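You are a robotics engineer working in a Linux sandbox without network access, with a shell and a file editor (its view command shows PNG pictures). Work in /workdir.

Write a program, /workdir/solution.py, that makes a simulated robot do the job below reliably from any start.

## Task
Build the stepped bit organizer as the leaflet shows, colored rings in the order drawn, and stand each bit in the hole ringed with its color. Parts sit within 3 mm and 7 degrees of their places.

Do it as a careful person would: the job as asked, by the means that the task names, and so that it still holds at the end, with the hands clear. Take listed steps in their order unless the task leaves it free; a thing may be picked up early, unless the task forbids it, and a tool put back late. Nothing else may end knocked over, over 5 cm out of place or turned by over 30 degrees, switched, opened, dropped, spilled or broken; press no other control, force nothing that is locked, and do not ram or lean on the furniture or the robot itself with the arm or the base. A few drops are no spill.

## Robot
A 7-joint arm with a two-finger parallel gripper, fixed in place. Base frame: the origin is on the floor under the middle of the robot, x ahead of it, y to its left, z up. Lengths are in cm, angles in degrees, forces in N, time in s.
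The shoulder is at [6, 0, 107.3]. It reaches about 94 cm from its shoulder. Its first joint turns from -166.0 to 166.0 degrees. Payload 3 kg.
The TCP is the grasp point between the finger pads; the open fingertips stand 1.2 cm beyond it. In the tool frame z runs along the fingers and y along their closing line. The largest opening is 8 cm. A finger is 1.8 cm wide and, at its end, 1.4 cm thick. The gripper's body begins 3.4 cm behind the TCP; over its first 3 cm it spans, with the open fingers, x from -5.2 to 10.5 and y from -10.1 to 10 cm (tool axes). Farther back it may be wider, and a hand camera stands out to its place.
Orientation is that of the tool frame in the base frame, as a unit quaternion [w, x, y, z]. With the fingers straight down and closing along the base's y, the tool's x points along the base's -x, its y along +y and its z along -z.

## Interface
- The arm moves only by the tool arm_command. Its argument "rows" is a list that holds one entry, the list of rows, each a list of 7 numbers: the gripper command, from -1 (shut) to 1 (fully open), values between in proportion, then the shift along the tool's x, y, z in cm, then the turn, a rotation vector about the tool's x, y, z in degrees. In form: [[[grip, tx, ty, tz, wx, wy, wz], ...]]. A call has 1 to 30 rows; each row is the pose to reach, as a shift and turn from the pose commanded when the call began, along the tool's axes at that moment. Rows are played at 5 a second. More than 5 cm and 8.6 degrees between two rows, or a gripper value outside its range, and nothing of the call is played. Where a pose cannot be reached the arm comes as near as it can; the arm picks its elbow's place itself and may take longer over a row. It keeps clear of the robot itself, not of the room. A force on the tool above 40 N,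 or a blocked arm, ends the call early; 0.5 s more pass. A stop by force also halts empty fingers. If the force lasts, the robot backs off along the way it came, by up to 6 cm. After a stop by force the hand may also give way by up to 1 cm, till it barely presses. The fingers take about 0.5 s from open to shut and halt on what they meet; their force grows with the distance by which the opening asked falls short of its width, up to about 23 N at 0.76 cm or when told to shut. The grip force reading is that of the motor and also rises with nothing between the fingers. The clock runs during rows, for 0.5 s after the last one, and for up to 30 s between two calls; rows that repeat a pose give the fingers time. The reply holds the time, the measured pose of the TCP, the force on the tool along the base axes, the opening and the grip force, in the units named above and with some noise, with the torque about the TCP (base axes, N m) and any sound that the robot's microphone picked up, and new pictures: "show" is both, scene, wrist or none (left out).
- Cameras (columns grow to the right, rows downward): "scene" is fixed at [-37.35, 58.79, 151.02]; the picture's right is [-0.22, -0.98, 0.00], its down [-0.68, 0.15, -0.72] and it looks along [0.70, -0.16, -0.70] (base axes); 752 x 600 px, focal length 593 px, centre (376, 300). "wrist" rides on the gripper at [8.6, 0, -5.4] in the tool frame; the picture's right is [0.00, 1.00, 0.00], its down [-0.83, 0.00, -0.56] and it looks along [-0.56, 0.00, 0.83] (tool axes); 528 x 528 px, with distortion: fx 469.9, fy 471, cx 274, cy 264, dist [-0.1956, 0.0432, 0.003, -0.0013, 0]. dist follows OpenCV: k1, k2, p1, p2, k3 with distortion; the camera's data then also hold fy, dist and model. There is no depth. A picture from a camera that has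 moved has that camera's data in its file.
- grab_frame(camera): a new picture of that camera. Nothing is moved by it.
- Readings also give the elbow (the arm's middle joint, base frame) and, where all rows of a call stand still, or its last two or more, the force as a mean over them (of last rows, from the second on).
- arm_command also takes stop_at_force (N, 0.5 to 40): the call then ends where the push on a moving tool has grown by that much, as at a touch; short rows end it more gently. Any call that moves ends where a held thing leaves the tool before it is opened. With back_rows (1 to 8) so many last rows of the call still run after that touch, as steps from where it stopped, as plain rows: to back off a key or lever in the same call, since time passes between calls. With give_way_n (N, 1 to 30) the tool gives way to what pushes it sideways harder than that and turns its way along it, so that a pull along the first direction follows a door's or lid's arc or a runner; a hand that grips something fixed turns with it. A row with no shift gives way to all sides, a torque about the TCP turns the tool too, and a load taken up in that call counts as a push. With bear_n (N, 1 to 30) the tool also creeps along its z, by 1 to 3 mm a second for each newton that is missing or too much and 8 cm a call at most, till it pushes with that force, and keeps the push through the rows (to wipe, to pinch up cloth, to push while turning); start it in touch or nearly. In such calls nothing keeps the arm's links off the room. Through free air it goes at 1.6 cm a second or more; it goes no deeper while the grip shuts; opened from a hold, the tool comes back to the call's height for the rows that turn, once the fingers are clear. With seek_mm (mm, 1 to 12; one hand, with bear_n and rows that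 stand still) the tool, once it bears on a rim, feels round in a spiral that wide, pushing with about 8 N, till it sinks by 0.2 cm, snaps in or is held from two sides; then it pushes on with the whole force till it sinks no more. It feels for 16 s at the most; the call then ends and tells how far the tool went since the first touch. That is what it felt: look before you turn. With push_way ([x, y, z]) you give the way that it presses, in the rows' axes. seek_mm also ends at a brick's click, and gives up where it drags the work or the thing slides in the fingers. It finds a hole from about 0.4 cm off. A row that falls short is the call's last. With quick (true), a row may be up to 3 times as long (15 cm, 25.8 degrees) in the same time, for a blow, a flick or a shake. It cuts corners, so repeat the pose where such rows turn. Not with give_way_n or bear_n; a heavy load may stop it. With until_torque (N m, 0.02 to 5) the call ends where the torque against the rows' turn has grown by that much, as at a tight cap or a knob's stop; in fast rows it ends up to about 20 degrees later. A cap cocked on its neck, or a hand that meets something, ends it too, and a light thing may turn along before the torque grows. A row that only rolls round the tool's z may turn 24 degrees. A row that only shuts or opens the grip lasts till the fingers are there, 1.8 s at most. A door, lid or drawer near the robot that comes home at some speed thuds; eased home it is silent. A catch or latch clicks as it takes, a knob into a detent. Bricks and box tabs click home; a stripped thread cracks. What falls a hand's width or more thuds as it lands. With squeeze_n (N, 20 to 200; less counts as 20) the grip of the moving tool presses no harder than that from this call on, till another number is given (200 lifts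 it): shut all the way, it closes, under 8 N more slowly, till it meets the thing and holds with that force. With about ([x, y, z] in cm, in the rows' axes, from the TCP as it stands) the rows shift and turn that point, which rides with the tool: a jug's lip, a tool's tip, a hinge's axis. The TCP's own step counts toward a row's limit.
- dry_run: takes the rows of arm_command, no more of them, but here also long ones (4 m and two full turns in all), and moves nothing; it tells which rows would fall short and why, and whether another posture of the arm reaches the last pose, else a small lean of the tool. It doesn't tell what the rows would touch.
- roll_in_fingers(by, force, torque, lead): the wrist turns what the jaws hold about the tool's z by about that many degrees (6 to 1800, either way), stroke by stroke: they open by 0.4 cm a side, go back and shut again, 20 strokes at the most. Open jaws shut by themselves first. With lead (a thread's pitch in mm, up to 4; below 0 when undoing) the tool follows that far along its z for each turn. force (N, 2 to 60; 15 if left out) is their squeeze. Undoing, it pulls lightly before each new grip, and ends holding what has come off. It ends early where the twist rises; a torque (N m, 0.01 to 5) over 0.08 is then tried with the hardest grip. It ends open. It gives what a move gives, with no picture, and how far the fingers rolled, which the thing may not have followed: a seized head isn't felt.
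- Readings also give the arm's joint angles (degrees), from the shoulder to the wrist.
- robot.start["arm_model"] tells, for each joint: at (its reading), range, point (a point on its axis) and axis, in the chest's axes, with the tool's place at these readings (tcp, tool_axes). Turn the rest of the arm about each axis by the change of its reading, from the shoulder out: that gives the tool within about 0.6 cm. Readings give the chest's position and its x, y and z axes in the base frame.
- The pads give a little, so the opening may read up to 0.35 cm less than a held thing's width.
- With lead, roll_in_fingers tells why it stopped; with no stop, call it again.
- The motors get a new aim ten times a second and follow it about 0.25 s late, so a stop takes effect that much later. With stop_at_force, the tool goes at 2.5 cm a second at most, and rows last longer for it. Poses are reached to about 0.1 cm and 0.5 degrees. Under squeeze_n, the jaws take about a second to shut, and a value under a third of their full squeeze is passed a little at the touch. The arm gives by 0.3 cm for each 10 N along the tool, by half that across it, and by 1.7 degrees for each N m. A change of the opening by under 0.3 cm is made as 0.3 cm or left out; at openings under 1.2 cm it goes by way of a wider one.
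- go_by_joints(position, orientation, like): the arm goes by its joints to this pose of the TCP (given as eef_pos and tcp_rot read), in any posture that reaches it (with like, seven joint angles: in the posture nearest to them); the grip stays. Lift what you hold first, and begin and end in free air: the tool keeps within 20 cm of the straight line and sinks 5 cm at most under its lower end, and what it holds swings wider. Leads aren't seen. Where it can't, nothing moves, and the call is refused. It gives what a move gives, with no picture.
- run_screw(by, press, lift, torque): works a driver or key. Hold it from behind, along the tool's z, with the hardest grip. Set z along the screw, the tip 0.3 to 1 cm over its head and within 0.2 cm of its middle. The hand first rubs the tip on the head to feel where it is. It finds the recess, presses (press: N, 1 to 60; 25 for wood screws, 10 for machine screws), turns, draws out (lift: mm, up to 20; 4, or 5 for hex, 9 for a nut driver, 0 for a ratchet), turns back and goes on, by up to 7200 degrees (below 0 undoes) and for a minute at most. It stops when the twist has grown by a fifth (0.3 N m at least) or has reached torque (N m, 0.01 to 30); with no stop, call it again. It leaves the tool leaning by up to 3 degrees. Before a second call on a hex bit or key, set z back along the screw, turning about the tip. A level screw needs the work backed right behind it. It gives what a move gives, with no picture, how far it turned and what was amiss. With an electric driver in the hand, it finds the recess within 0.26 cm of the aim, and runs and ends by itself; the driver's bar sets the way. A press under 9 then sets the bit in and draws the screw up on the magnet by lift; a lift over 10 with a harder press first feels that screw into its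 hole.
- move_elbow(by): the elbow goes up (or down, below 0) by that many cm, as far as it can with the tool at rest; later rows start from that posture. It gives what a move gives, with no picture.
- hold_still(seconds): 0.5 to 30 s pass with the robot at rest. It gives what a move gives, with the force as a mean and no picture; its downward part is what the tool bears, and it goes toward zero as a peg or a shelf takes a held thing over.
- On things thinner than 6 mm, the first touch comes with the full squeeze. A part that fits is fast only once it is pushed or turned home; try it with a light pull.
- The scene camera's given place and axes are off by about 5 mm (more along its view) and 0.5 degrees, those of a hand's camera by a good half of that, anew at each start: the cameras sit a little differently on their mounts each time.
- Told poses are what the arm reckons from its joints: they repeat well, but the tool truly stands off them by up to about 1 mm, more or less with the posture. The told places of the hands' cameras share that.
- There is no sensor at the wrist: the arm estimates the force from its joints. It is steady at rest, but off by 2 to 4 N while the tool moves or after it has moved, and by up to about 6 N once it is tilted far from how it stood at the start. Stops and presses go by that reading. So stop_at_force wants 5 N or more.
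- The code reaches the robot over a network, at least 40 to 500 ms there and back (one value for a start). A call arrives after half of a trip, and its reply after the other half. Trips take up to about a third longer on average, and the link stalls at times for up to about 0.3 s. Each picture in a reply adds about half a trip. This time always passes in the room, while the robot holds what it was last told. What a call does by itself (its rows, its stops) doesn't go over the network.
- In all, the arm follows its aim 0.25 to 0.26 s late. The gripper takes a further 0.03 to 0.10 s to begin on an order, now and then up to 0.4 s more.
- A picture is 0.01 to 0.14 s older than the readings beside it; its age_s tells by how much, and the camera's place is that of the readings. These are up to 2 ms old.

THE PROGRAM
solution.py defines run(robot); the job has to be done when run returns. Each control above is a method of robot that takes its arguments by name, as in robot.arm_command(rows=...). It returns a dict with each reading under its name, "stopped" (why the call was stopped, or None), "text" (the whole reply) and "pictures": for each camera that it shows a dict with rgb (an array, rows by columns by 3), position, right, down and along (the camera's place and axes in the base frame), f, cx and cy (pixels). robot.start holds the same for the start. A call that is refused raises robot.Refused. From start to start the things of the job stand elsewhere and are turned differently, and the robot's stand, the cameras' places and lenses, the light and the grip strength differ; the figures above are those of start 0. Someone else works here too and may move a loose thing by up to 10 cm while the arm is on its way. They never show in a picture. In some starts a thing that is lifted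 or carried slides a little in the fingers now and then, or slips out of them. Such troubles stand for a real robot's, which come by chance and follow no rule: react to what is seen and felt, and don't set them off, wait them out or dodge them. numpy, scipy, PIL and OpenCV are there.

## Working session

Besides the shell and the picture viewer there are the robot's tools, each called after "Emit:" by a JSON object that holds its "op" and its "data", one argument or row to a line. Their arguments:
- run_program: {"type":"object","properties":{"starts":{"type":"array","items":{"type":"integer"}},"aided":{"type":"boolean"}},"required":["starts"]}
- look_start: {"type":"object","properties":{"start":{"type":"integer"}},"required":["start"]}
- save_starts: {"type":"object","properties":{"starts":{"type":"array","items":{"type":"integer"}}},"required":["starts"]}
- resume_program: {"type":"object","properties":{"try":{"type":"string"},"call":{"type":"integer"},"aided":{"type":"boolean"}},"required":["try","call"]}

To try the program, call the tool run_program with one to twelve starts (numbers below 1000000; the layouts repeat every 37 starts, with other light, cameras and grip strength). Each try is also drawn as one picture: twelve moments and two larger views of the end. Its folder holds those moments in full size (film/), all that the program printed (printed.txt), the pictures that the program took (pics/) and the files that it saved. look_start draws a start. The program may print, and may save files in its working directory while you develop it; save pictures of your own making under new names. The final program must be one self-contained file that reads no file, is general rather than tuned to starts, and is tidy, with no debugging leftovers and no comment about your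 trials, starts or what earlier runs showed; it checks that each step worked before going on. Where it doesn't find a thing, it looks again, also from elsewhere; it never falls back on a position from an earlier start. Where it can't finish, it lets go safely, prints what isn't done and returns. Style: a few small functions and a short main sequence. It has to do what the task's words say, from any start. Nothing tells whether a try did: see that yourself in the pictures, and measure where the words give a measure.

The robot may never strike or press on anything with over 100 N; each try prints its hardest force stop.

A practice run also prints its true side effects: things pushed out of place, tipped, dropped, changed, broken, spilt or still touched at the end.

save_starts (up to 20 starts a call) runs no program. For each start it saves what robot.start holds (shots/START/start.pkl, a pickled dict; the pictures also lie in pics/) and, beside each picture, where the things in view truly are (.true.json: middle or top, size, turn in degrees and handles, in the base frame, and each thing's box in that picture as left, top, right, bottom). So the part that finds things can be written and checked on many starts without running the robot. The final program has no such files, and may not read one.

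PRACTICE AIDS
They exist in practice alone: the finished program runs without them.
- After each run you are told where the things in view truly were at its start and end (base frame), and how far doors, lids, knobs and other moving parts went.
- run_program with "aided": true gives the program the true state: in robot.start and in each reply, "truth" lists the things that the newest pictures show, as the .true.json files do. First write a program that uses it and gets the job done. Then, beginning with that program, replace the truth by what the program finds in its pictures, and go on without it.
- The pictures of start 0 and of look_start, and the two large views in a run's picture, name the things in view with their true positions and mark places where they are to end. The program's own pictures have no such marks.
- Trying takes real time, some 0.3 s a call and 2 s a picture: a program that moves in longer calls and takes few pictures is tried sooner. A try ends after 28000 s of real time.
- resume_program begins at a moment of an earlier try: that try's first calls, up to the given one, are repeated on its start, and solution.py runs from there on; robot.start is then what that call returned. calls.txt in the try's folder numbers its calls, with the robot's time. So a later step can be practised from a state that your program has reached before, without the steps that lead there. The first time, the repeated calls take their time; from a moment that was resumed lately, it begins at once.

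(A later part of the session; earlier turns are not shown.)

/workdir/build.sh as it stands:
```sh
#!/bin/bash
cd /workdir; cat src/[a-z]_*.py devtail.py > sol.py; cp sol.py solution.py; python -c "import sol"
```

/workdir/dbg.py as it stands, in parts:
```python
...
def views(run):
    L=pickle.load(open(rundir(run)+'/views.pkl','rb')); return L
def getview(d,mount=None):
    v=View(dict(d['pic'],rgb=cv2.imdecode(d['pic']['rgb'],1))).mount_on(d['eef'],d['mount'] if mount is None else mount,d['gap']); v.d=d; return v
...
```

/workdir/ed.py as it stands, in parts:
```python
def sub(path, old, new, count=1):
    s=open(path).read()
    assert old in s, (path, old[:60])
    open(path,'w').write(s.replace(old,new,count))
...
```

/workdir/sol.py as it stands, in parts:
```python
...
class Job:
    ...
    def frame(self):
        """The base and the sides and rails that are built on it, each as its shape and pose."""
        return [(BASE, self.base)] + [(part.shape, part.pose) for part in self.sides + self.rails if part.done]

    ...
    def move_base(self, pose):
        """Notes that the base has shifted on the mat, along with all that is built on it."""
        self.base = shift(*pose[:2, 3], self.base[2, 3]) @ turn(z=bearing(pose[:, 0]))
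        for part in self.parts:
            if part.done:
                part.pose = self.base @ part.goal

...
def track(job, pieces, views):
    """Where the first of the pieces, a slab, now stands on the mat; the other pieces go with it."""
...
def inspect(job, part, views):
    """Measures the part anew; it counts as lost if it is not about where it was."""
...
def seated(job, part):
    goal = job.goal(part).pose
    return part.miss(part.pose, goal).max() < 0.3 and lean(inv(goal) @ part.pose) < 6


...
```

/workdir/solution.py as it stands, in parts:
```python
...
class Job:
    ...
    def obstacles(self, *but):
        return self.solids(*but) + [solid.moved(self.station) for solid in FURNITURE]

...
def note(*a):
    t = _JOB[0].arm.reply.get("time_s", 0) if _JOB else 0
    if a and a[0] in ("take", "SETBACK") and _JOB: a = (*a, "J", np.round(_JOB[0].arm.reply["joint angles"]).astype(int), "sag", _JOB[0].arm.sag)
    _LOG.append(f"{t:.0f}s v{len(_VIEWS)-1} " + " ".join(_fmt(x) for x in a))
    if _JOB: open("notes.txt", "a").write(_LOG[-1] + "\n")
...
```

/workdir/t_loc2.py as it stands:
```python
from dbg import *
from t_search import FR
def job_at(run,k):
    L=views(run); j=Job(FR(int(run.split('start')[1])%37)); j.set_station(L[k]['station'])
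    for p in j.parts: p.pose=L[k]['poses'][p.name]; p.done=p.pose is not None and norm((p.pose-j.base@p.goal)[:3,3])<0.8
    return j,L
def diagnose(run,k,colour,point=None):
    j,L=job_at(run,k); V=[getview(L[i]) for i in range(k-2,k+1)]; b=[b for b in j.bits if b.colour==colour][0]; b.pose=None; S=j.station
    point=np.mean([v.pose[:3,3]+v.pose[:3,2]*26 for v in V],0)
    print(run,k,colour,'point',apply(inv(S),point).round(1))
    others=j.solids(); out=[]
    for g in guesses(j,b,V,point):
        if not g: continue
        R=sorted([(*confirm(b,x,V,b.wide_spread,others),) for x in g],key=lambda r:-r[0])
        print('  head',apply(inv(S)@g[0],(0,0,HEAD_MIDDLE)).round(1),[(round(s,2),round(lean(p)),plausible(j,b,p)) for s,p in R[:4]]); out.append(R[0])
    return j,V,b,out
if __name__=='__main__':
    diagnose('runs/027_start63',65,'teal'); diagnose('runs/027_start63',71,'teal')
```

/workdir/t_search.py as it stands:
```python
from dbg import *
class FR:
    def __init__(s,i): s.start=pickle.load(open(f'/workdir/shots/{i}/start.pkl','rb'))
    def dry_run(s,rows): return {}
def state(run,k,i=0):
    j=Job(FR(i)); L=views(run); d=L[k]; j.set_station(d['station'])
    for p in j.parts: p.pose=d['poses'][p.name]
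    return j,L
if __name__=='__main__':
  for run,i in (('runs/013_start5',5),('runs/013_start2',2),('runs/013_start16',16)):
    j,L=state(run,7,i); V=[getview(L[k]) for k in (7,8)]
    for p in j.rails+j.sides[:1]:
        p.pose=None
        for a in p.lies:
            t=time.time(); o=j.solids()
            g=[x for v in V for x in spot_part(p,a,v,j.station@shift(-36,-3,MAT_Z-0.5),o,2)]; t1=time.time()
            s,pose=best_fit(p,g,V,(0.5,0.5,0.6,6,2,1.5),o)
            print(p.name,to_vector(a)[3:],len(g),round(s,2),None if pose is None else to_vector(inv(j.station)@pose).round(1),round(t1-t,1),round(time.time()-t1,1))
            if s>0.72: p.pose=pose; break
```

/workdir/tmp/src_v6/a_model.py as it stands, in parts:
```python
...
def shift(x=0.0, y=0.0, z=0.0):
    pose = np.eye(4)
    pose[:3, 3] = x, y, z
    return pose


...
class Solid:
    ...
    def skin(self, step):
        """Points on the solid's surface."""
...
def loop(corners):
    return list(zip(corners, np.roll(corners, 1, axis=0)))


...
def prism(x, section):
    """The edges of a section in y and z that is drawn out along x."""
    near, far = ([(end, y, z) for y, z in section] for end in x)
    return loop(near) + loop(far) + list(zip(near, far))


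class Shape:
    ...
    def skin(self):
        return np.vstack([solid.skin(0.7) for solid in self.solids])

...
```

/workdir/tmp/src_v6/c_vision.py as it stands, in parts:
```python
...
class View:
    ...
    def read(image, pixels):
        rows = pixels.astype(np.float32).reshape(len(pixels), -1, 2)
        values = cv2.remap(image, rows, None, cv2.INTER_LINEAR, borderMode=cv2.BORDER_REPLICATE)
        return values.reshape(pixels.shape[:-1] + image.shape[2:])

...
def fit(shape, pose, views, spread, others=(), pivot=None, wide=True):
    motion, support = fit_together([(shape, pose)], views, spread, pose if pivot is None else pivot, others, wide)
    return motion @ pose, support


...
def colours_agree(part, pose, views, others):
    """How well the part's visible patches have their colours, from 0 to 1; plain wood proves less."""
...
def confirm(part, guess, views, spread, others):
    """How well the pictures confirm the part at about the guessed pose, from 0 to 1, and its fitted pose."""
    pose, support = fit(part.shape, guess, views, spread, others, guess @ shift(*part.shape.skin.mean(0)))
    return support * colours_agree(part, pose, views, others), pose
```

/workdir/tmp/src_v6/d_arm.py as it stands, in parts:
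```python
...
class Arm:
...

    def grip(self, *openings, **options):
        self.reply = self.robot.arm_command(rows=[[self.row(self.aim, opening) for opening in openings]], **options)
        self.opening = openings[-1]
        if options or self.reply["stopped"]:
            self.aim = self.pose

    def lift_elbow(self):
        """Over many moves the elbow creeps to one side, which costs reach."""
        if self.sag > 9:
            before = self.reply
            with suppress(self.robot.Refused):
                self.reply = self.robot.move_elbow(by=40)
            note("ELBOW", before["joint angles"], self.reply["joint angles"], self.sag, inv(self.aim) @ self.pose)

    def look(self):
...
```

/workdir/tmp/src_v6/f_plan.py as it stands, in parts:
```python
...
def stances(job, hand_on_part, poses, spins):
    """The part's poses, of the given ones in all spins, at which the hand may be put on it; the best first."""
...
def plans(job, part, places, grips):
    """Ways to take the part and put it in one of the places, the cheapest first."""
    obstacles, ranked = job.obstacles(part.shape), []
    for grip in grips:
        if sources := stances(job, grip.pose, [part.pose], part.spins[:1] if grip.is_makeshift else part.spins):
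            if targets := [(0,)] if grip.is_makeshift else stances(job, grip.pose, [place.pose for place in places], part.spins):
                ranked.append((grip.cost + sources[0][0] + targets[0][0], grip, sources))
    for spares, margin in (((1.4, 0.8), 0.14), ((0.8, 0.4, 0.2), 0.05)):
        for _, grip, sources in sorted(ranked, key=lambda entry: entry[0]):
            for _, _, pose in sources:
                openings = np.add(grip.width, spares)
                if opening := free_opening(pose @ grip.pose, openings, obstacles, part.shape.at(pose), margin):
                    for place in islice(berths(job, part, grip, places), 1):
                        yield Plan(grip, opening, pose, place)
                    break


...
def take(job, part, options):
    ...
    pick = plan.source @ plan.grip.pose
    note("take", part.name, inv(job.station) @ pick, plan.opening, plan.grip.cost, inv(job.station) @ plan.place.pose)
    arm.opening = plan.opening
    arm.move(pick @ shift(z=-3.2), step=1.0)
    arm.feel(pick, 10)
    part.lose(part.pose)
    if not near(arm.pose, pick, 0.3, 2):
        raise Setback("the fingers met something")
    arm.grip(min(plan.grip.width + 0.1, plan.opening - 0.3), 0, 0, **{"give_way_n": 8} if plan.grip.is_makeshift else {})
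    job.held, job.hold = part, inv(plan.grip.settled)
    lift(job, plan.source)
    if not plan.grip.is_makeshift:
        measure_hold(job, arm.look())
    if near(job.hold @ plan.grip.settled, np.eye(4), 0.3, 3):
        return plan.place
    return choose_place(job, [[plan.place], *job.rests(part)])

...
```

```bash
cd /workdir && cat ed.py && python - <<'EOF'
from ed import *
sub('src/c_vision.py','''    """How well the pictures confirm the part at about the guessed pose, from 0 to 1, and its fitted pose."""
    pose, support = fit(part.shape, guess, views, spread, others, guess @ shift(*part.shape.skin.mean(0)))
    return support * colours_agree(part, pose, views, others), pose
''','''    """How well the pictures confirm the part at about the guessed pose, from 0 to 1, and its fitted pose."""
    middle = guess @ shift(*part.shape.skin.mean(0))
    fits = [fit(part.shape, guess, views, spread, others, middle, wide) for wide in (True, False)]
    pose, support = max(fits, key=lambda entry: entry[1])
    return support * colours_agree(part, pose, views, others), pose
''')
sub('src/a_model.py','''    near, far = ([(end, y, z) for y, z in section] for end in x)
    return loop(near) + loop(far) + list(zip(near, far))
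''','''    left, right = ([(end, y, z) for y, z in section] for end in x)
    return loop(left) + loop(right) + list(zip(left, right))
''')
sub('src/d_arm.py','''    def grip(self, *openings, **options):
        self.reply''','''    def grip(self, *openings, yielding=False):
        """Runs the fingers through the openings; a yielding hand centres itself on what they meet."""
        options = {"give_way_n": 8} if yielding else {}
        self.reply''')
sub('src/d_arm.py','''        if options or self.reply["stopped"]:
            self.aim = self.pose
''','''        if yielding or self.reply["stopped"]:
            self.aim = self.pose
''')
sub('src/d_arm.py','''            before = self.reply
''','')
sub('src/d_arm.py','''            note("ELBOW", before["joint angles"], self.reply["joint angles"], self.sag, inv(self.aim) @ self.pose)
''','''            note("ELBOW", self.reply["joint angles"], self.sag, inv(self.aim) @ self.pose)
''')
sub('src/f_plan.py','''0, 0, **{"give_way_n": 8} if plan.grip.is_makeshift else {})''','''0, 0, yielding=plan.grip.is_makeshift)''')
sub('src/f_plan.py','''    obstacles, ranked = job.obstacles(part.shape), []
''','''    obstacles, poses, ranked = job.obstacles(part.shape), [place.pose for place in places], []
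''')
sub('src/f_plan.py','''stances(job, grip.pose, [place.pose for place in places], part.spins):
                ranked''','''stances(job, grip.pose, poses, part.spins):
                ranked''')
EOF
cat > final.sh <<'EOF'
#!/bin/bash
cd /workdir; cat src/[a-z]_*.py | grep -v '^ *note(' > solution.py
python -c "import ast,sys; ast.parse(open('solution.py').read())" && awk 'length>120{print FILENAME": "FNR": "length}' solution.py; grep -n "note" solution.py; wc -l solution.py
EOF
chmod +x final.sh; ./final.sh; python -m pyflakes solution.py; python -m pycodestyle --max-line-length=120 solution.py | head
python - <<'EOF'
import ast,re,collections
src=open('/workdir/solution.py').read(); t=ast.parse(src)
words=collections.Counter(re.findall(r'[A-Za-z_]\w*',src))
names=set()
for n in ast.walk(t):
    if isinstance(n,(ast.FunctionDef,ast.ClassDef)): names.add(n.name)
    elif isinstance(n,ast.Name) and isinstance(n.ctx,ast.Store): names.add(n.id)
    elif isinstance(n,ast.Attribute) and isinstance(n.ctx,ast.Store): names.add(n.attr)
    elif isinstance(n,ast.alias): names.add(n.asname or n.name)
    elif isinstance(n,ast.arg): names.add(n.arg)
print('used once:',[n for n in names if words[n]==1])
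F=[(n.end_lineno-n.lineno+1,n.name) for n in ast.walk(t) if isinstance(n,ast.FunctionDef)]
print(len(F),sorted(F)[::-1][:12])
# unused locals / args
for f in ast.walk(t):
    if isinstance(f,ast.FunctionDef):
        st={n.id for n in ast.walk(f) if isinstance(n,ast.Name) and isinstance(n.ctx,ast.Store)}|{a.arg for a in f.args.args}
        ld={n.id for n in ast.walk(f) if isinstance(n,ast.Name) and isinstance(n.ctx,ast.Load)}
        u=st-ld-{'_','self'}
        if u: print(f.name,u)
EOF
```

```text
def sub(path, old, new, count=1):
    s=open(path).read()
    assert old in s, (path, old[:60])
    open(path,'w').write(s.replace(old,new,count))
def cut(path, start, end, new):
    s=open(path).read(); i=s.index(start); j=s.index(end,i) if end else len(s)
    open(path,'w').write(s[:i]+new+s[j:])
1090:    """Looks where the part was last seen, then all over the bench; other lost parts are noted on the way."""
1455 solution.py
used once: ['run']
157 [(29, 'take'), (24, 'calibrate'), (22, 'line_up'), (22, 'align'), (21, 'spot_part'), (21, 'match'), (20, 'insert'), (18, 'spot_heads'), (18, 'measure_hold'), (17, 'free_hand'), (15, 'search'), (15, 'plans')]
swatches {'pose'}
makeshifts {'station'}
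makeshifts {'station'}
python3.13: No module named pyflakes
python3.13: No module named pycodestyle
```

```bash
cd /workdir && ./build.sh && cat > t_review2.py <<'EOF'
from t_loc2 import *
for run in ('runs/029_start119','runs/029_start121'):
    L=views(run); txt=open(run+'/notes.txt').read().splitlines()
    k=[int(l.split()[1][1:]) for l in txt if ' track ' in l][-1]
    j,L=job_at(run,k); V=[getview(L[k-1]),getview(L[k])]
    j.base=j.sides[0].pose@inv(j.sides[0].goal)
    for p in j.parts: p.done=True
    j.move_base(track(j,j.frame(),V))
    for p in j.parts: inspect(j,p,V)
    print(run,[seated(j,p) for p in j.parts].count(True),'of',len(j.parts))
EOF
python t_review2.py; cp -r src tmp/src_v7; ./final.sh
```

```text
runs/029_start119 17 of 17
runs/029_start121 17 of 17
1090:    """Looks where the part was last seen, then all over the bench; other lost parts are noted on the way."""
1455 solution.py
```

Emit:
{"op": "run_program", "data": {
  "starts": [123,124,125,126,127,128,129,130,131,132,133,134]
}}

```text
start 123: the program ran to its end; ended at 646 s after 347 calls; force stops 0; side effects: none; picture: runs/030_start123/film.png
truly, at the start (base frame, cm): stepped side middle [34.0, 55.9, 78.6], turned -45.0 degrees; stepped side middle [60.2, 29.8, 78.6], turned -45.0 degrees; pink cone stone middle [70.0, 23.4, 78.7], turned -45.0 degrees; green barrel stone middle [65.8, 12.1, 78.5], turned -45.0 degrees; orange bullet stone middle [70.4, 30.8, 78.7], turned -45.0 degrees; blue wheel stone middle [58.7, 19.1, 78.1], turned -45.0 degrees; grey cup stone middle [69.7, 16.0, 78.3], turned -45.0 degrees; five hole rail middle [25.5, 64.4, 76.5], turned 45.0 degrees; brown coarse drum middle [73.9, 27.3, 78.4], turned -45.0 degrees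; black fine drum middle [62.6, 23.0, 78.3], turned -45.0 degrees; red flap sander middle [73.5, 19.8, 78.1], turned -45.0 degrees; purple abrasive buff middle [62.2, 15.6, 78.2], turned -45.0 degrees; four hole rail middle [16.9, 73.5, 75.9], turned 30.0 degrees; white felt bob middle [66.5, 26.9, 78.3], turned -45.0 degrees; yellow cotton mop middle [77.4, 23.7, 78.2], turned -45.0 degrees; teal rubber point middle [66.1, 19.5, 78.8], turned -45.0 degrees
truly, at the end (base frame, cm): stepped side middle [40.8, 53.4, 80.4], turned -45.0 degrees; stepped side middle [57.7, 36.6, 80.4], turned -45.0 degrees; pink cone stone middle [39.9, 47.9, 81.8], turned -45.0 degrees; green barrel stone middle [42.9, 44.8, 81.6], turned -45.0 degrees; orange bullet stone middle [46.0, 41.7, 81.8], turned -45.0 degrees; blue wheel stone middle [49.1, 38.6, 81.1], turned -45.0 degrees; grey cup stone middle [52.2, 35.4, 81.4], turned -45.0 degrees; five hole rail middle [46.0, 41.7, 79.6], turned -45.0 degrees; brown coarse drum middle [43.6, 50.4, 83.9], turned -45.0 degrees; black fine drum middle [47.4, 46.7, 83.8], turned -45.0 degrees; red flap sander middle [51.1, 43.1, 83.6], turned -45.0 degrees; purple abrasive buff middle [54.8, 39.4, 83.7], turned -45.0 degrees; four hole rail middle [49.3, 44.9, 82.0], turned -45.0 degrees; white felt bob middle [47.9, 52.8, 86.1], turned -45.0 degrees; yellow cotton mop middle [52.5, 48.2, 86.0], turned -45.0 degrees; teal rubber point middle [57.0, 43.7, 86.7], turned -45.0 degrees
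install four hole rail: it is not where it was
The organizer is built and filled.

start 124: the program crashed; ended at 295 s after 172 calls; force stops 0; side effects: none; picture: runs/030_start124/film.png
truly, at the start (base frame, cm): stepped side middle [41.1, 55.9, 78.6], turned -45.0 degrees; stepped side middle [67.2, 29.8, 78.6], turned -45.0 degrees; pink cone stone middle [77.1, 23.4, 78.7], turned -45.0 degrees; green barrel stone middle [72.8, 12.1, 78.5], turned -45.0 degrees; orange bullet stone middle [77.4, 30.8, 78.7], turned -45.0 degrees; blue wheel stone middle [65.8, 19.1, 78.1], turned -45.0 degrees; grey cup stone middle [76.7, 16.0, 78.3], turned -45.0 degrees; five hole rail middle [32.6, 64.4, 76.5], turned 45.0 degrees; brown coarse drum middle [81.0, 27.3, 78.4], turned -45.0 degrees; black fine drum middle [69.6, 23.0, 78.3], turned -45.0 degrees; red flap sander middle [80.6, 19.9, 78.1], turned -45.0 degrees; purple abrasive buff middle [69.3, 15.6, 78.2], turned -45.0 degrees; four hole rail middle [28.6, 78.4, 75.0], turned -130.0 degrees; white felt bob middle [73.5, 26.9, 78.3], turned -45.0 degrees; yellow cotton mop middle [84.5, 23.7, 78.2], turned -45.0 degrees; teal rubber point middle [73.2, 19.5, 78.8], turned -45.0 degrees
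truly, at the end (base frame, cm): stepped side middle [47.9, 53.4, 80.4], turned -45.0 degrees; stepped side middle [64.7, 36.6, 80.4], turned -45.0 degrees; pink cone stone middle [77.1, 23.4, 78.7], turned -45.0 degrees; green barrel stone middle [72.8, 12.1, 78.5], turned -45.0 degrees; orange bullet stone middle [77.4, 30.8, 78.7], turned -45.0 degrees; blue wheel stone middle [65.8, 19.1, 78.1], turned -45.0 degrees; grey cup stone middle [76.7, 16.0, 78.3], turned -45.0 degrees; five hole rail middle [53.1, 41.8, 79.6], turned -45.0 degrees; brown coarse drum middle [81.0, 27.3, 78.4], turned -45.0 degrees; black fine drum middle [69.6, 23.0, 78.3], turned -45.0 degrees; red flap sander middle [80.7, 19.8, 78.1], turned -42.0 degrees; purple abrasive buff middle [69.3, 15.6, 78.2], turned -45.0 degrees; four hole rail middle [56.3, 45.0, 82.0], turned -45.0 degrees; yellow cotton mop middle [80.0, 22.1, 79.9], turned -24.0 degrees; teal rubber point middle [73.2, 19.5, 78.8], turned -45.0 degrees; three hole rail middle [59.6, 48.3, 84.4], turned -45.0 degrees
install yellow bit: stopped in row 5: the held thing left the tool; the commanded pose is now the measured one
Traceback (most recent call last):
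  File "solution.py", line 1407, in attempt
    step(job, *arguments)
    ~~~~^^^^^^^^^^^^^^^^^
  File "solution.py", line 1373, in install
    put(job, take(job, part, options))
             ~~~~^^^^^^^^^^^^^^^^^^^^
  File "solution.py", line 1234, in take
    lift(job, plan.source)
    ~~~~^^^^^^^^^^^^^^^^^^
  File "solution.py", line 1206, in lift
    arm.move(shift(z=3.2) @ arm.aim, step=0.8)
    ~~~~~~~~^^^^^^^^^^^^^^^^^^^^^^^^^^^^^^^^^^
  File "solution.py", line 813, in move
    raise Setback(reason)
<run_path>.Setback: stopped in row 5: the held thing left the tool; the commanded pose is now the measured one

During handling of the above exception, another exception occurred:

Traceback (most recent call last):
  File "solution.py", line 1450, in run
    build(job)
    ~~~~~^^^^^
  File "solution.py", line 1437, in build
    complete(job, part, insist)
    ~~~~~~~~^^^^^^^^^^^^^^^^^^^
  File "solution.py", line 1424, in complete
    setback = not part.done and attempt(job, install, part)
                                ~~~~~~~^^^^^^^^^^^^^^^^^^^^
  File "solution.py", line 1411, in attempt
    if step is not free_hand and job.station is not None and attempt(job, free_hand):
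                                                             ~~~~~~~^^^^^^^^^^^^^^^^
  File "solution.py", line 1407, in attempt
    step(job, *arguments)
    ~~~~^^^^^^^^^^^^^^^^^
  File "solution.py", line 1346, in free_hand
    for passed_over in range(job.is_end_on, 3):
                       ~~~~~^^^^^^^^^^^^^^^^^^
TypeError: 'numpy.bool' object cannot be interpreted as an integer

start 125: the program ran to its end; ended at 847 s after 382 calls; force stops 0; side effects: none; picture: runs/030_start125/film.png
truly, at the start (base frame, cm): stepped side middle [37.5, 66.5, 78.6], turned -45.0 degrees; stepped side middle [63.7, 40.4, 78.6], turned -45.0 degrees; pink cone stone middle [73.5, 34.0, 78.7], turned -45.0 degrees; green barrel stone middle [69.3, 22.7, 78.5], turned -45.0 degrees; orange bullet stone middle [73.9, 41.4, 78.7], turned -45.0 degrees; blue wheel stone middle [62.2, 29.7, 78.1], turned -45.0 degrees; grey cup stone middle [73.2, 26.6, 78.3], turned -45.0 degrees; five hole rail middle [29.1, 75.0, 76.5], turned 45.0 degrees; brown coarse drum middle [77.4, 37.9, 78.4], turned -45.0 degrees; black fine drum middle [66.1, 33.6, 78.3], turned -45.0 degrees; red flap sander middle [77.1, 30.5, 78.1], turned -45.0 degrees; purple abrasive buff middle [65.8, 26.2, 78.2], turned -45.0 degrees; four hole rail middle [20.6, 84.5, 75.0], turned 45.0 degrees; white felt bob middle [70.0, 37.5, 78.3], turned -45.0 degrees; yellow cotton mop middle [81.0, 34.4, 78.2], turned -45.0 degrees; teal rubber point middle [69.6, 30.1, 78.8], turned -45.0 degrees
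truly, at the end (base frame, cm): stepped side middle [44.4, 64.2, 80.4], turned -45.0 degrees; stepped side middle [61.2, 47.3, 80.4], turned -45.0 degrees; pink cone stone middle [43.4, 58.8, 81.8], turned -45.0 degrees; green barrel stone middle [46.5, 55.5, 81.6], turned -45.0 degrees; orange bullet stone middle [49.7, 52.5, 81.8], turned -45.0 degrees; blue wheel stone middle [52.7, 49.4, 81.1], turned -46.0 degrees; grey cup stone middle [55.8, 46.2, 81.4], turned -45.0 degrees; five hole rail middle [49.6, 52.5, 79.6], turned -45.0 degrees; brown coarse drum middle [47.3, 61.3, 83.9], turned -45.0 degrees; black fine drum middle [51.0, 57.6, 83.8], turned -45.0 degrees; red flap sander middle [54.7, 53.8, 83.6], turned -45.0 degrees; purple abrasive buff middle [58.3, 50.1, 83.7], turned -45.0 degrees; four hole rail middle [52.8, 55.7, 82.0], turned -45.0 degrees; white felt bob middle [51.6, 63.5, 86.1], turned -46.0 degrees; yellow cotton mop middle [56.1, 58.9, 86.0], turned -46.0 degrees; teal rubber point middle [60.6, 54.4, 86.7], turned -45.0 degrees
install five hole rail: stopped in row 4: the held thing left the tool; the commanded pose is now the measured one
install five hole rail: it is not where it was
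The organizer is built and filled.

start 126: the program ran to its end; ended at 654 s after 335 calls; force stops 0; side effects: none; picture: runs/030_start126/film.png
truly, at the start (base frame, cm): stepped side middle [34.0, 55.9, 78.6], turned -45.0 degrees; stepped side middle [60.2, 29.8, 78.6], turned -45.0 degrees; pink cone stone middle [70.0, 23.4, 78.7], turned -45.0 degrees; green barrel stone middle [65.8, 12.1, 78.5], turned -45.0 degrees; orange bullet stone middle [70.4, 30.8, 78.7], turned -45.0 degrees; blue wheel stone middle [58.7, 19.1, 78.1], turned -45.0 degrees; grey cup stone middle [69.7, 16.0, 78.3], turned -45.0 degrees; five hole rail middle [27.2, 64.7, 76.5], turned 42.0 degrees; brown coarse drum middle [73.9, 27.3, 78.4], turned -45.0 degrees; black fine drum middle [62.6, 23.0, 78.3], turned -45.0 degrees; red flap sander middle [73.5, 19.8, 78.1], turned -45.0 degrees; purple abrasive buff middle [62.2, 15.6, 78.2], turned -45.0 degrees; four hole rail middle [21.4, 77.4, 76.1], turned 18.0 degrees; white felt bob middle [66.5, 26.9, 78.3], turned -45.0 degrees; yellow cotton mop middle [77.4, 23.7, 78.2], turned -45.0 degrees; teal rubber point middle [66.1, 19.5, 78.8], turned -45.0 degrees
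truly, at the end (base frame, cm): stepped side middle [40.8, 53.4, 80.4], turned -45.0 degrees; stepped side middle [57.7, 36.6, 80.4], turned -45.0 degrees; pink cone stone middle [39.9, 48.0, 81.8], turned -45.0 degrees; green barrel stone middle [42.8, 44.8, 81.6], turned -45.0 degrees; orange bullet stone middle [46.0, 41.7, 81.8], turned -45.0 degrees; blue wheel stone middle [49.1, 38.7, 81.1], turned -45.0 degrees; grey cup stone middle [52.2, 35.5, 81.4], turned -44.0 degrees; five hole rail middle [46.0, 41.8, 79.6], turned -45.0 degrees; brown coarse drum middle [43.8, 50.5, 83.9], turned -45.0 degrees; black fine drum middle [47.4, 46.8, 83.8], turned -45.0 degrees; red flap sander middle [51.1, 43.2, 83.6], turned -45.0 degrees; purple abrasive buff middle [54.8, 39.4, 83.7], turned -45.0 degrees; four hole rail middle [49.3, 45.0, 82.0], turned -45.0 degrees; white felt bob middle [48.0, 52.8, 86.1], turned -45.0 degrees; yellow cotton mop middle [52.4, 48.2, 86.0], turned -45.0 degrees; teal rubber point middle [57.0, 43.7, 86.7], turned -45.0 degrees
The organizer is built and filled.

start 127: the program ran to its end; ended at 586 s after 334 calls; force stops 0; side effects: none; picture: runs/030_start127/film.png
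truly, at the start (base frame, cm): stepped side middle [37.5, 59.5, 78.6], turned -45.0 degrees; stepped side middle [63.7, 33.3, 78.6], turned -45.0 degrees; pink cone stone middle [73.5, 26.9, 78.7], turned -45.0 degrees; green barrel stone middle [69.3, 15.6, 78.5], turned -45.0 degrees; orange bullet stone middle [73.9, 34.3, 78.7], turned -45.0 degrees; blue wheel stone middle [62.2, 22.7, 78.1], turned -45.0 degrees; grey cup stone middle [73.2, 19.5, 78.3], turned -45.0 degrees; five hole rail middle [30.5, 67.3, 76.5], turned -136.0 degrees; brown coarse drum middle [77.4, 30.8, 78.4], turned -45.0 degrees; black fine drum middle [66.1, 26.6, 78.3], turned -45.0 degrees; red flap sander middle [77.1, 23.4, 78.1], turned -45.0 degrees; purple abrasive buff middle [65.8, 19.1, 78.2], turned -45.0 degrees; four hole rail middle [27.7, 77.9, 76.5], turned 29.0 degrees; white felt bob middle [70.0, 30.4, 78.3], turned -45.0 degrees; yellow cotton mop middle [81.0, 27.3, 78.2], turned -45.0 degrees; teal rubber point middle [69.6, 23.0, 78.8], turned -45.0 degrees
truly, at the end (base frame, cm): stepped side middle [44.4, 57.0, 80.4], turned -45.0 degrees; stepped side middle [61.3, 40.2, 80.4], turned -45.0 degrees; pink cone stone middle [43.4, 51.5, 81.8], turned -45.0 degrees; green barrel stone middle [46.5, 48.4, 81.6], turned -45.0 degrees; orange bullet stone middle [49.7, 45.3, 81.8], turned -45.0 degrees; blue wheel stone middle [52.7, 42.2, 81.1], turned -45.0 degrees; grey cup stone middle [55.8, 39.1, 81.4], turned -45.0 degrees; five hole rail middle [49.6, 45.3, 79.6], turned -45.0 degrees; brown coarse drum middle [47.4, 54.1, 83.9], turned -45.0 degrees; black fine drum middle [51.1, 50.4, 83.8], turned -45.0 degrees; red flap sander middle [54.7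, 46.6, 83.6], turned -64.0 degrees; purple abrasive buff middle [58.4, 43.0, 83.7], turned -45.0 degrees; four hole rail middle [52.9, 48.5, 82.0], turned -45.0 degrees; white felt bob middle [51.6, 56.3, 86.1], turned -45.0 degrees; yellow cotton mop middle [56.1, 51.8, 86.0], turned -45.0 degrees; teal rubber point middle [60.6, 47.2, 86.7], turned -45.0 degrees
The organizer is built and filled.

start 128: the program ran to its end; ended at 767 s after 374 calls; force stops 0; side effects: none; picture: runs/030_start128/film.png
truly, at the start (base frame, cm): stepped side middle [48.2, 48.9, 78.6], turned -45.0 degrees; stepped side middle [74.3, 22.7, 78.6], turned -45.0 degrees; pink cone stone middle [84.1, 16.3, 78.7], turned -45.0 degrees; green barrel stone middle [79.9, 5.0, 78.5], turned -45.0 degrees; orange bullet stone middle [84.5, 23.7, 78.7], turned -45.0 degrees; blue wheel stone middle [72.8, 12.1, 78.1], turned -45.0 degrees; grey cup stone middle [83.8, 8.9, 78.3], turned -45.0 degrees; five hole rail middle [45.7, 65.3, 76.5], turned -139.0 degrees; brown coarse drum middle [88.0, 20.2, 78.4], turned -45.0 degrees; black fine drum middle [76.7, 16.0, 78.3], turned -45.0 degrees; red flap sander middle [87.7, 12.8, 78.1], turned -45.0 degrees; purple abrasive buff middle [76.4, 8.5, 78.2], turned -45.0 degrees; four hole rail middle [36.4, 71.3, 76.0], turned 62.0 degrees; white felt bob middle [80.6, 19.8, 78.3], turned -45.0 degrees; yellow cotton mop middle [91.6, 16.7, 78.2], turned -45.0 degrees; teal rubber point middle [80.2, 12.4, 78.8], turned -45.0 degrees
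truly, at the end (base frame, cm): stepped side middle [55.0, 46.3, 80.4], turned -45.0 degrees; stepped side middle [71.7, 29.3, 80.4], turned -45.0 degrees; pink cone stone middle [54.0, 40.8, 81.8], turned -45.0 degrees; green barrel stone middle [57.0, 37.7, 81.6], turned -46.0 degrees; orange bullet stone middle [60.0, 34.5, 81.8], turned -35.0 degrees; blue wheel stone middle [63.2, 31.4, 81.1], turned -46.0 degrees; grey cup stone middle [66.2, 28.2, 81.4], turned -45.0 degrees; five hole rail middle [60.0, 34.5, 79.6], turned -45.0 degrees; brown coarse drum middle [57.9, 43.3, 83.9], turned -16.0 degrees; black fine drum middle [61.5, 39.7, 83.8], turned -55.0 degrees; red flap sander middle [65.2, 35.9, 83.6], turned -45.0 degrees; purple abrasive buff middle [68.8, 32.2, 83.7], turned -46.0 degrees; four hole rail middle [63.4, 37.8, 82.0], turned -45.0 degrees; white felt bob middle [62.1, 45.6, 86.1], turned -46.0 degrees; yellow cotton mop middle [66.5, 41.0, 86.0], turned -120.0 degrees; teal rubber point middle [71.1, 36.4, 86.7], turned -45.0 degrees
install four hole rail: stopped in row 6: the held thing left the tool; the commanded pose is now the measured one
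The organizer is built and filled.

start 129: the program ran to its end; ended at 3645 s after 923 calls; force stops 0; side effects: none; picture: runs/030_start129/film.png
truly, at the start (base frame, cm): stepped side middle [37.5, 52.4, 78.6], turned -45.0 degrees; stepped side middle [63.7, 26.2, 78.6], turned -45.0 degrees; pink cone stone middle [73.5, 19.8, 78.7], turned -45.0 degrees; green barrel stone middle [69.3, 8.5, 78.5], turned -45.0 degrees; orange bullet stone middle [73.9, 27.3, 78.7], turned -45.0 degrees; blue wheel stone middle [62.2, 15.6, 78.1], turned -45.0 degrees; grey cup stone middle [73.2, 12.4, 78.3], turned -45.0 degrees; five hole rail middle [29.1, 60.9, 76.5], turned 45.0 degrees; brown coarse drum middle [77.4, 23.7, 78.4], turned -45.0 degrees; black fine drum middle [66.1, 19.5, 78.3], turned -45.0 degrees; red flap sander middle [77.1, 16.3, 78.1], turned -45.0 degrees; purple abrasive buff middle [65.8, 12.1, 78.2], turned -45.0 degrees; four hole rail middle [24.5, 70.6, 76.4], turned -117.0 degrees; white felt bob middle [70.0, 23.4, 78.3], turned -45.0 degrees; yellow cotton mop middle [81.0, 20.2, 78.2], turned -45.0 degrees; teal rubber point middle [69.6, 15.9, 78.8], turned -45.0 degrees
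truly, at the end (base frame, cm): stepped side middle [44.4, 49.9, 80.4], turned -45.0 degrees; stepped side middle [61.2, 33.0, 80.4], turned -45.0 degrees; pink cone stone middle [73.5, 19.8, 78.7], turned -45.0 degrees; green barrel stone middle [69.3, 8.5, 78.5], turned -45.0 degrees; orange bullet stone middle [73.9, 27.3, 78.7], turned -45.0 degrees; blue wheel stone middle [62.2, 15.6, 78.1], turned -45.0 degrees; grey cup stone middle [73.2, 12.4, 78.3], turned -45.0 degrees; five hole rail middle [52.8, 35.0, 79.9], turned -45.0 degrees; brown coarse drum middle [77.4, 23.7, 78.4], turned -45.0 degrees; black fine drum middle [66.1, 19.5, 78.3], turned -45.0 degrees; red flap sander middle [77.1, 16.3, 78.1], turned -45.0 degrees; purple abrasive buff middle [65.8, 12.1, 78.2], turned -45.0 degrees; four hole rail middle [24.5, 70.6, 76.4], turned -117.0 degrees; white felt bob middle [70.0, 23.4, 78.3], turned -45.0 degrees; yellow cotton mop middle [81.0, 20.2, 78.2], turned -45.0 degrees; teal rubber point middle [69.6, 16.0, 78.8], turned -45.0 degrees
install five hole rail: it does not go in
install five hole rail: the fingers have missed it
install five hole rail: the fingers have missed it
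install five hole rail: the fingers have missed it
install five hole rail: the fingers have missed it
install five hole rail: the fingers have missed it
install five hole rail: the fingers have missed it
install five hole rail: the fingers have missed it
install five hole rail: the fingers have missed it
install five hole rail: the fingers have missed it
install five hole rail: the fingers have missed it
install five hole rail: the fingers have missed it
install five hole rail: the fingers have missed it
install five hole rail: the fingers have missed it
install five hole rail: the fingers have missed it
install five hole rail: the fingers have missed it
install five hole rail: the fingers have missed it
install five hole rail: the fingers have missed it
install five hole rail: the fingers have missed it
install five hole rail: the fingers have missed it
install five hole rail: the fingers have missed it
install five hole rail: the fingers have missed it
install five hole rail: the fingers have missed it
install five hole rail: the fingers have missed it
Not done: five hole rail, four hole rail, three hole rail, white bit, yellow bit, teal bit, brown bit, black bit, red bit, purple bit, pink bit, green bit, orange bit, blue bit, grey bit

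start 130: the program ran to its end; ended at 592 s after 330 calls; force stops 0; side effects: none; picture: runs/030_start130/film.png
truly, at the start (base frame, cm): stepped side middle [41.1, 48.9, 78.6], turned -45.0 degrees; stepped side middle [67.2, 22.7, 78.6], turned -45.0 degrees; pink cone stone middle [77.1, 16.3, 78.7], turned -45.0 degrees; green barrel stone middle [72.8, 5.0, 78.5], turned -45.0 degrees; orange bullet stone middle [77.4, 23.7, 78.7], turned -45.0 degrees; blue wheel stone middle [65.8, 12.1, 78.1], turned -45.0 degrees; grey cup stone middle [76.7, 8.9, 78.3], turned -45.0 degrees; five hole rail middle [32.6, 57.3, 76.5], turned 45.0 degrees; brown coarse drum middle [81.0, 20.2, 78.4], turned -45.0 degrees; black fine drum middle [69.7, 16.0, 78.3], turned -45.0 degrees; red flap sander middle [80.6, 12.8, 78.1], turned -45.0 degrees; purple abrasive buff middle [69.3, 8.5, 78.2], turned -45.0 degrees; four hole rail middle [23.1, 70.4, 75.8], turned 77.0 degrees; white felt bob middle [73.5, 19.8, 78.3], turned -45.0 degrees; yellow cotton mop middle [84.5, 16.7, 78.2], turned -45.0 degrees; teal rubber point middle [73.2, 12.4, 78.8], turned -45.0 degrees
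truly, at the end (base frame, cm): stepped side middle [47.9, 46.3, 80.4], turned -45.0 degrees; stepped side middle [64.7, 29.5, 80.4], turned -45.0 degrees; pink cone stone middle [46.8, 41.0, 81.8], turned -45.0 degrees; green barrel stone middle [49.9, 37.8, 81.6], turned -45.0 degrees; orange bullet stone middle [53.0, 34.6, 81.8], turned -45.0 degrees; blue wheel stone middle [56.1, 31.5, 81.1], turned -45.0 degrees; grey cup stone middle [59.3, 28.3, 81.4], turned -45.0 degrees; five hole rail middle [53.0, 34.6, 79.6], turned -45.0 degrees; brown coarse drum middle [50.7, 43.4, 83.9], turned -45.0 degrees; black fine drum middle [54.4, 39.8, 83.8], turned -45.0 degrees; red flap sander middle [58.1, 36.1, 83.6], turned -45.0 degrees; purple abrasive buff middle [61.7, 32.4, 83.7], turned -45.0 degrees; four hole rail middle [56.3, 37.9, 82.0], turned -45.0 degrees; white felt bob middle [55.0, 45.7, 86.1], turned -45.0 degrees; yellow cotton mop middle [59.5, 41.1, 86.0], turned -45.0 degrees; teal rubber point middle [64.2, 36.6, 86.7], turned -45.0 degrees
The organizer is built and filled.

start 131: the program ran to its end; ended at 710 s after 366 calls; force stops 0; side effects: none; picture: runs/030_start131/film.png
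truly, at the start (base frame, cm): stepped side middle [44.6, 52.4, 78.6], turned -45.0 degrees; stepped side middle [70.8, 26.2, 78.6], turned -45.0 degrees; pink cone stone middle [80.6, 19.8, 78.7], turned -45.0 degrees; green barrel stone middle [76.4, 8.5, 78.5], turned -45.0 degrees; orange bullet stone middle [81.0, 27.3, 78.7], turned -45.0 degrees; blue wheel stone middle [69.3, 15.6, 78.1], turned -45.0 degrees; grey cup stone middle [80.3, 12.4, 78.3], turned -45.0 degrees; five hole rail middle [36.1, 60.9, 76.5], turned 45.0 degrees; brown coarse drum middle [84.5, 23.7, 78.4], turned -45.0 degrees; black fine drum middle [73.2, 19.5, 78.3], turned -45.0 degrees; red flap sander middle [84.2, 16.3, 78.1], turned -45.0 degrees; purple abrasive buff middle [72.8, 12.1, 78.2], turned -45.0 degrees; four hole rail middle [30.8, 73.8, 76.1], turned -105.0 degrees; white felt bob middle [77.1, 23.4, 78.3], turned -45.0 degrees; yellow cotton mop middle [88.0, 20.2, 78.2], turned -45.0 degrees; teal rubber point middle [76.7, 15.9, 78.8], turned -45.0 degrees
truly, at the end (base frame, cm): stepped side middle [51.6, 50.1, 80.4], turned -45.0 degrees; stepped side middle [68.3, 33.1, 80.4], turned -45.0 degrees; pink cone stone middle [50.5, 44.6, 81.8], turned -45.0 degrees; green barrel stone middle [53.7, 41.5, 81.6], turned -46.0 degrees; orange bullet stone middle [56.7, 38.4, 81.8], turned -46.0 degrees; blue wheel stone middle [59.8, 35.2, 81.1], turned -45.0 degrees; grey cup stone middle [62.8, 32.1, 81.4], turned -45.0 degrees; five hole rail middle [56.7, 38.3, 79.6], turned -46.0 degrees; brown coarse drum middle [54.5, 47.2, 83.9], turned -31.0 degrees; black fine drum middle [58.1, 43.4, 83.8], turned -45.0 degrees; red flap sander middle [61.8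, 39.7, 83.6], turned -45.0 degrees; purple abrasive buff middle [65.4, 36.0, 83.7], turned -45.0 degrees; four hole rail middle [59.9, 41.6, 82.0], turned -45.0 degrees; white felt bob middle [58.7, 49.4, 86.1], turned -45.0 degrees; yellow cotton mop middle [63.2, 44.8, 86.0], turned -150.0 degrees; teal rubber point middle [67.7, 40.3, 86.7], turned -45.0 degrees
install five hole rail: stopped in row 6: the held thing left the tool; the commanded pose is now the measured one
The organizer is built and filled.

start 132: the program crashed; ended at 384 s after 226 calls; force stops 0; side effects: none; picture: runs/030_start132/film.png
truly, at the start (base frame, cm): stepped side middle [48.2, 55.9, 78.6], turned -45.0 degrees; stepped side middle [74.3, 29.8, 78.6], turned -45.0 degrees; pink cone stone middle [84.1, 23.4, 78.7], turned -45.0 degrees; green barrel stone middle [79.9, 12.1, 78.5], turned -45.0 degrees; orange bullet stone middle [84.5, 30.8, 78.7], turned -45.0 degrees; blue wheel stone middle [72.8, 19.1, 78.1], turned -45.0 degrees; grey cup stone middle [83.8, 16.0, 78.3], turned -45.0 degrees; five hole rail middle [44.3, 69.1, 76.5], turned -131.0 degrees; brown coarse drum middle [88.0, 27.3, 78.4], turned -45.0 degrees; black fine drum middle [76.7, 23.0, 78.3], turned -45.0 degrees; red flap sander middle [87.7, 19.8, 78.1], turned -45.0 degrees; purple abrasive buff middle [76.4, 15.6, 78.2], turned -45.0 degrees; four hole rail middle [28.0, 73.6, 76.0], turned -174.0 degrees; white felt bob middle [80.6, 26.9, 78.3], turned -45.0 degrees; yellow cotton mop middle [91.6, 23.7, 78.2], turned -45.0 degrees; teal rubber point middle [80.2, 19.5, 78.8], turned -45.0 degrees
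truly, at the end (base frame, cm): stepped side middle [55.0, 53.4, 80.4], turned -45.0 degrees; stepped side middle [71.8, 36.6, 80.4], turned -45.0 degrees; pink cone stone middle [84.1, 23.4, 78.7], turned -45.0 degrees; green barrel stone middle [79.9, 12.1, 78.5], turned -45.0 degrees; orange bullet stone middle [84.5, 30.8, 78.7], turned -45.0 degrees; blue wheel stone middle [72.8, 19.1, 78.1], turned -45.0 degrees; grey cup stone middle [83.8, 16.0, 78.3], turned -45.0 degrees; five hole rail middle [60.2, 41.8, 79.6], turned -45.0 degrees; brown coarse drum middle [58.0, 50.5, 83.9], turned -106.0 degrees; black fine drum middle [71.6, 32.4, 77.6], turned -28.0 degrees; red flap sander middle [80.7, 26.9, 78.1], turned -31.0 degrees; purple abrasive buff middle [76.4, 15.6, 78.2], turned -45.0 degrees; four hole rail middle [63.5, 45.0, 82.0], turned -45.0 degrees; teal rubber point middle [71.2, 43.7, 86.7], turned -45.0 degrees; three hole rail middle [66.7, 48.2, 84.4], turned -45.0 degrees; green work board middle [61.2, 42.9, 75.7], turned -45.0 degrees
install yellow bit: no grip reaches it
install yellow bit: no grip reaches it
install black bit: stopped in row 9: the held thing left the tool; the commanded pose is now the measured one
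Traceback (most recent call last):
  File "solution.py", line 1407, in attempt
    step(job, *arguments)
    ~~~~^^^^^^^^^^^^^^^^^
  File "solution.py", line 1373, in install
    put(job, take(job, part, options))
    ~~~^^^^^^^^^^^^^^^^^^^^^^^^^^^^^^^
  File "solution.py", line 1338, in put
    return insert(job, place)
  File "solution.py", line 1303, in insert
    target = line_up(job, place)
  File "solution.py", line 1285, in line_up
    job.travel(over @ target @ inv(job.hold), lead=1.5)
    ~~~~~~~~~~^^^^^^^^^^^^^^^^^^^^^^^^^^^^^^^^^^^^^^^^^
  File "solution.py", line 941, in travel
    return arm.move(start, end, pose, step=2.5 if self.held else 4.0)
           ~~~~~~~~^^^^^^^^^^^^^^^^^^^^^^^^^^^^^^^^^^^^^^^^^^^^^^^^^^
  File "solution.py", line 813, in move
    raise Setback(reason)
<run_path>.Setback: stopped in row 9: the held thing left the tool; the commanded pose is now the measured one

During handling of the above exception, another exception occurred:

Traceback (most recent call last):
  File "solution.py", line 1450, in run
    build(job)
    ~~~~~^^^^^
  File "solution.py", line 1437, in build
    complete(job, part, insist)
    ~~~~~~~~^^^^^^^^^^^^^^^^^^^
  File "solution.py", line 1424, in complete
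    setback = not part.done and attempt(job, install, part)
                                ~~~~~~~^^^^^^^^^^^^^^^^^^^^
  File "solution.py", line 1411, in attempt
    if step is not free_hand and job.station is not None and attempt(job, free_hand):
                                                             ~~~~~~~^^^^^^^^^^^^^^^^
  File "solution.py", line 1407, in attempt
    step(job, *arguments)
    ~~~~^^^^^^^^^^^^^^^^^
  File "solution.py", line 1346, in free_hand
    for passed_over in range(job.is_end_on, 3):
                       ~~~~~^^^^^^^^^^^^^^^^^^
TypeError: 'numpy.bool' object cannot be interpreted as an integer

start 133: the program ran to its end; ended at 622 s after 335 calls; force stops 0; side effects: none; picture: runs/030_start133/film.png
truly, at the start (base frame, cm): stepped side middle [44.6, 45.3, 78.6], turned -45.0 degrees; stepped side middle [70.8, 19.2, 78.6], turned -45.0 degrees; pink cone stone middle [80.6, 12.8, 78.7], turned -45.0 degrees; green barrel stone middle [76.4, 1.5, 78.5], turned -45.0 degrees; orange bullet stone middle [80.9, 20.2, 78.7], turned -45.0 degrees; blue wheel stone middle [69.3, 8.5, 78.1], turned -45.0 degrees; grey cup stone middle [80.3, 5.4, 78.3], turned -45.0 degrees; five hole rail middle [36.1, 53.8, 76.5], turned 45.0 degrees; brown coarse drum middle [84.5, 16.7, 78.4], turned -45.0 degrees; black fine drum middle [73.2, 12.4, 78.3], turned -45.0 degrees; red flap sander middle [84.1, 9.2, 78.1], turned -45.0 degrees; purple abrasive buff middle [72.8, 5.0, 78.2], turned -45.0 degrees; four hole rail middle [30.9, 62.7, 76.4], turned 31.0 degrees; white felt bob middle [77.1, 16.3, 78.3], turned -45.0 degrees; yellow cotton mop middle [88.0, 13.1, 78.2], turned -45.0 degrees; teal rubber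 point middle [76.7, 8.9, 78.8], turned -45.0 degrees
truly, at the end (base frame, cm): stepped side middle [51.4, 42.8, 80.4], turned -45.0 degrees; stepped side middle [68.4, 26.1, 80.4], turned -45.0 degrees; pink cone stone middle [50.3, 37.3, 81.8], turned -45.0 degrees; green barrel stone middle [53.5, 34.3, 81.6], turned -45.0 degrees; orange bullet stone middle [56.6, 31.1, 81.8], turned -45.0 degrees; blue wheel stone middle [59.8, 28.1, 81.1], turned -45.0 degrees; grey cup stone middle [62.9, 24.9, 81.4], turned -44.0 degrees; five hole rail middle [56.6, 31.1, 79.6], turned -45.0 degrees; brown coarse drum middle [54.4, 39.9, 83.9], turned -45.0 degrees; black fine drum middle [58.0, 36.2, 83.8], turned -44.0 degrees; red flap sander middle [61.8, 32.6, 83.6], turned -45.0 degrees; purple abrasive buff middle [65.4, 29.0, 83.7], turned -45.0 degrees; four hole rail middle [59.9, 34.4, 82.0], turned -45.0 degrees; white felt bob middle [58.6, 42.1, 86.1], turned -45.0 degrees; yellow cotton mop middle [63.1, 37.6, 86.0], turned -30.0 degrees; teal rubber point middle [67.7, 33.2, 86.7], turned -44.0 degrees
The organizer is built and filled.

start 134: the program ran to its end; ended at 675 s after 339 calls; force stops 0; side effects: none; picture: runs/030_start134/film.png
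truly, at the start (base frame, cm): stepped side middle [44.6, 52.4, 78.6], turned -45.0 degrees; stepped side middle [70.8, 26.2, 78.6], turned -45.0 degrees; pink cone stone middle [80.6, 19.8, 78.7], turned -45.0 degrees; green barrel stone middle [76.4, 8.5, 78.5], turned -45.0 degrees; orange bullet stone middle [81.0, 27.3, 78.7], turned -45.0 degrees; blue wheel stone middle [69.3, 15.6, 78.1], turned -45.0 degrees; grey cup stone middle [80.3, 12.4, 78.3], turned -45.0 degrees; five hole rail middle [36.1, 60.9, 76.5], turned 45.0 degrees; brown coarse drum middle [84.5, 23.7, 78.4], turned -45.0 degrees; black fine drum middle [73.2, 19.5, 78.3], turned -45.0 degrees; red flap sander middle [84.2, 16.3, 78.1], turned -45.0 degrees; purple abrasive buff middle [72.8, 12.1, 78.2], turned -45.0 degrees; four hole rail middle [23.8, 70.3, 75.9], turned -97.0 degrees; white felt bob middle [77.1, 23.4, 78.3], turned -45.0 degrees; yellow cotton mop middle [88.0, 20.2, 78.2], turned -45.0 degrees; teal rubber point middle [76.7, 15.9, 78.8], turned -45.0 degrees
truly, at the end (base frame, cm): stepped side middle [51.4, 49.9, 80.4], turned -45.0 degrees; stepped side middle [68.3, 33.1, 80.4], turned -45.0 degrees; pink cone stone middle [50.4, 44.4, 81.8], turned -45.0 degrees; green barrel stone middle [53.5, 41.3, 81.6], turned -45.0 degrees; orange bullet stone middle [56.6, 38.2, 81.8], turned -44.0 degrees; blue wheel stone middle [59.8, 35.1, 81.1], turned -45.0 degrees; grey cup stone middle [62.9, 32.0, 81.4], turned -45.0 degrees; five hole rail middle [56.6, 38.2, 79.6], turned -45.0 degrees; brown coarse drum middle [54.3, 47.1, 83.9], turned -31.0 degrees; black fine drum middle [58.0, 43.4, 83.8], turned -44.0 degrees; red flap sander middle [61.7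, 39.7, 83.6], turned -45.0 degrees; purple abrasive buff middle [65.4, 36.0, 83.7], turned -45.0 degrees; four hole rail middle [59.9, 41.5, 82.0], turned -45.0 degrees; white felt bob middle [58.6, 49.3, 86.1], turned -45.0 degrees; yellow cotton mop middle [63.1, 44.8, 86.0], turned -150.0 degrees; teal rubber point middle [67.6, 40.3, 86.7], turned -45.0 degrees
The organizer is built and filled.
```

```bash
cd /workdir && python - <<'EOF'
from ed import *
sub('src/f_plan.py','range(job.is_end_on, 3)','range(1 if job.is_end_on else 0, 3)')
EOF
ls runs/030_start129 runs/030_start129/film; ls runs/030_start129/pics | wc -l; sed -n 60,150p runs/030_start129/calls.txt | cut -c1-200
```

```text
runs/030_start129:
calls.txt
film
film.png
pics
printed.txt
solution.py

runs/030_start129/film:
00_0s.png
01_49s.png
02_140s.png
03_224s.png
04_543s.png
05_861s.png
06_1214s.png
07_1523s.png
08_2106s.png
09_2622s.png
10_3451s.png
11_3645s.png
538
60 134.4 s arm_command
61 136.5 s arm_command
62 137.9 s arm_command
63 140.0 s arm_command
64 142.0 s arm_command
65 143.4 s arm_command
66 144.4 s dry_run
67 148.4 s arm_command
68 149.8 s arm_command
69 151.1 s dry_run
70 152.8 s arm_command
71 155.4 s arm_command
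72 157.4 s arm_command
73 159.7 s arm_command
74 161.1 s arm_command
75 166.8 s arm_command
76 168.2 s arm_command
77 172.0 s arm_command
78 173.3 s arm_command
79 176.4 s arm_command
80 177.8 s arm_command
81 180.4 s arm_command
82 183.0 s arm_command
83 184.3 s arm_command
84 188.1 s arm_command
85 189.5 s arm_command
86 191.4 s arm_command
87 193.8 s arm_command
88 195.2 s arm_command
89 197.7 s arm_command
90 200.3 s arm_command
91 201.7 s arm_command
92 205.4 s arm_command
93 206.8 s arm_command
94 208.7 s arm_command
95 209.8 s arm_command
96 212.1 s arm_command
97 213.5 s arm_command
98 216.0 s arm_command
99 218.6 s arm_command
100 220.0 s arm_command
101 223.8 s arm_command
102 225.2 s arm_command
103 227.1 s arm_command
104 229.4 s arm_command
105 230.8 s arm_command
106 233.4 s arm_command
107 235.9 s arm_command
108 237.3 s arm_command
109 240.9 s arm_command
110 242.3 s arm_command
111 244.2 s arm_command
112 245.3 s arm_command
113 247.6 s arm_command
114 249.0 s arm_command
115 251.6 s arm_command
116 254.1 s arm_command
117 255.5 s arm_command
118 259.0 s arm_command
119 260.4 s arm_command
120 262.4 s arm_command
121 263.6 s arm_command
122 265.8 s arm_command
123 267.1 s arm_command
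124 269.7 s arm_command
125 271.1 s arm_command
126 273.1 s arm_command
127 274.4 s arm_command
128 276.4 s arm_command
129 277.8 s arm_command
130 279.8 s arm_command
131 285.1 s arm_command
132 286.7 s arm_command
133 288.7 s arm_command
134 289.1 s dry_run
135 293.1 s arm_command
136 294.4 s arm_command
137 295.1 s dry_run
138 299.1 s arm_command
139 300.4 s arm_command
140 329.1 s dry_run
141 333.4 s arm_command
142 334.8 s arm_command
143 335.5 s dry_run
144 339.5 s arm_command
145 340.8 s arm_command
146 371.5 s dry_run
147 375.5 s arm_command
148 376.9 s arm_command
149 378.0 s dry_run
150 379.7 s arm_command
```

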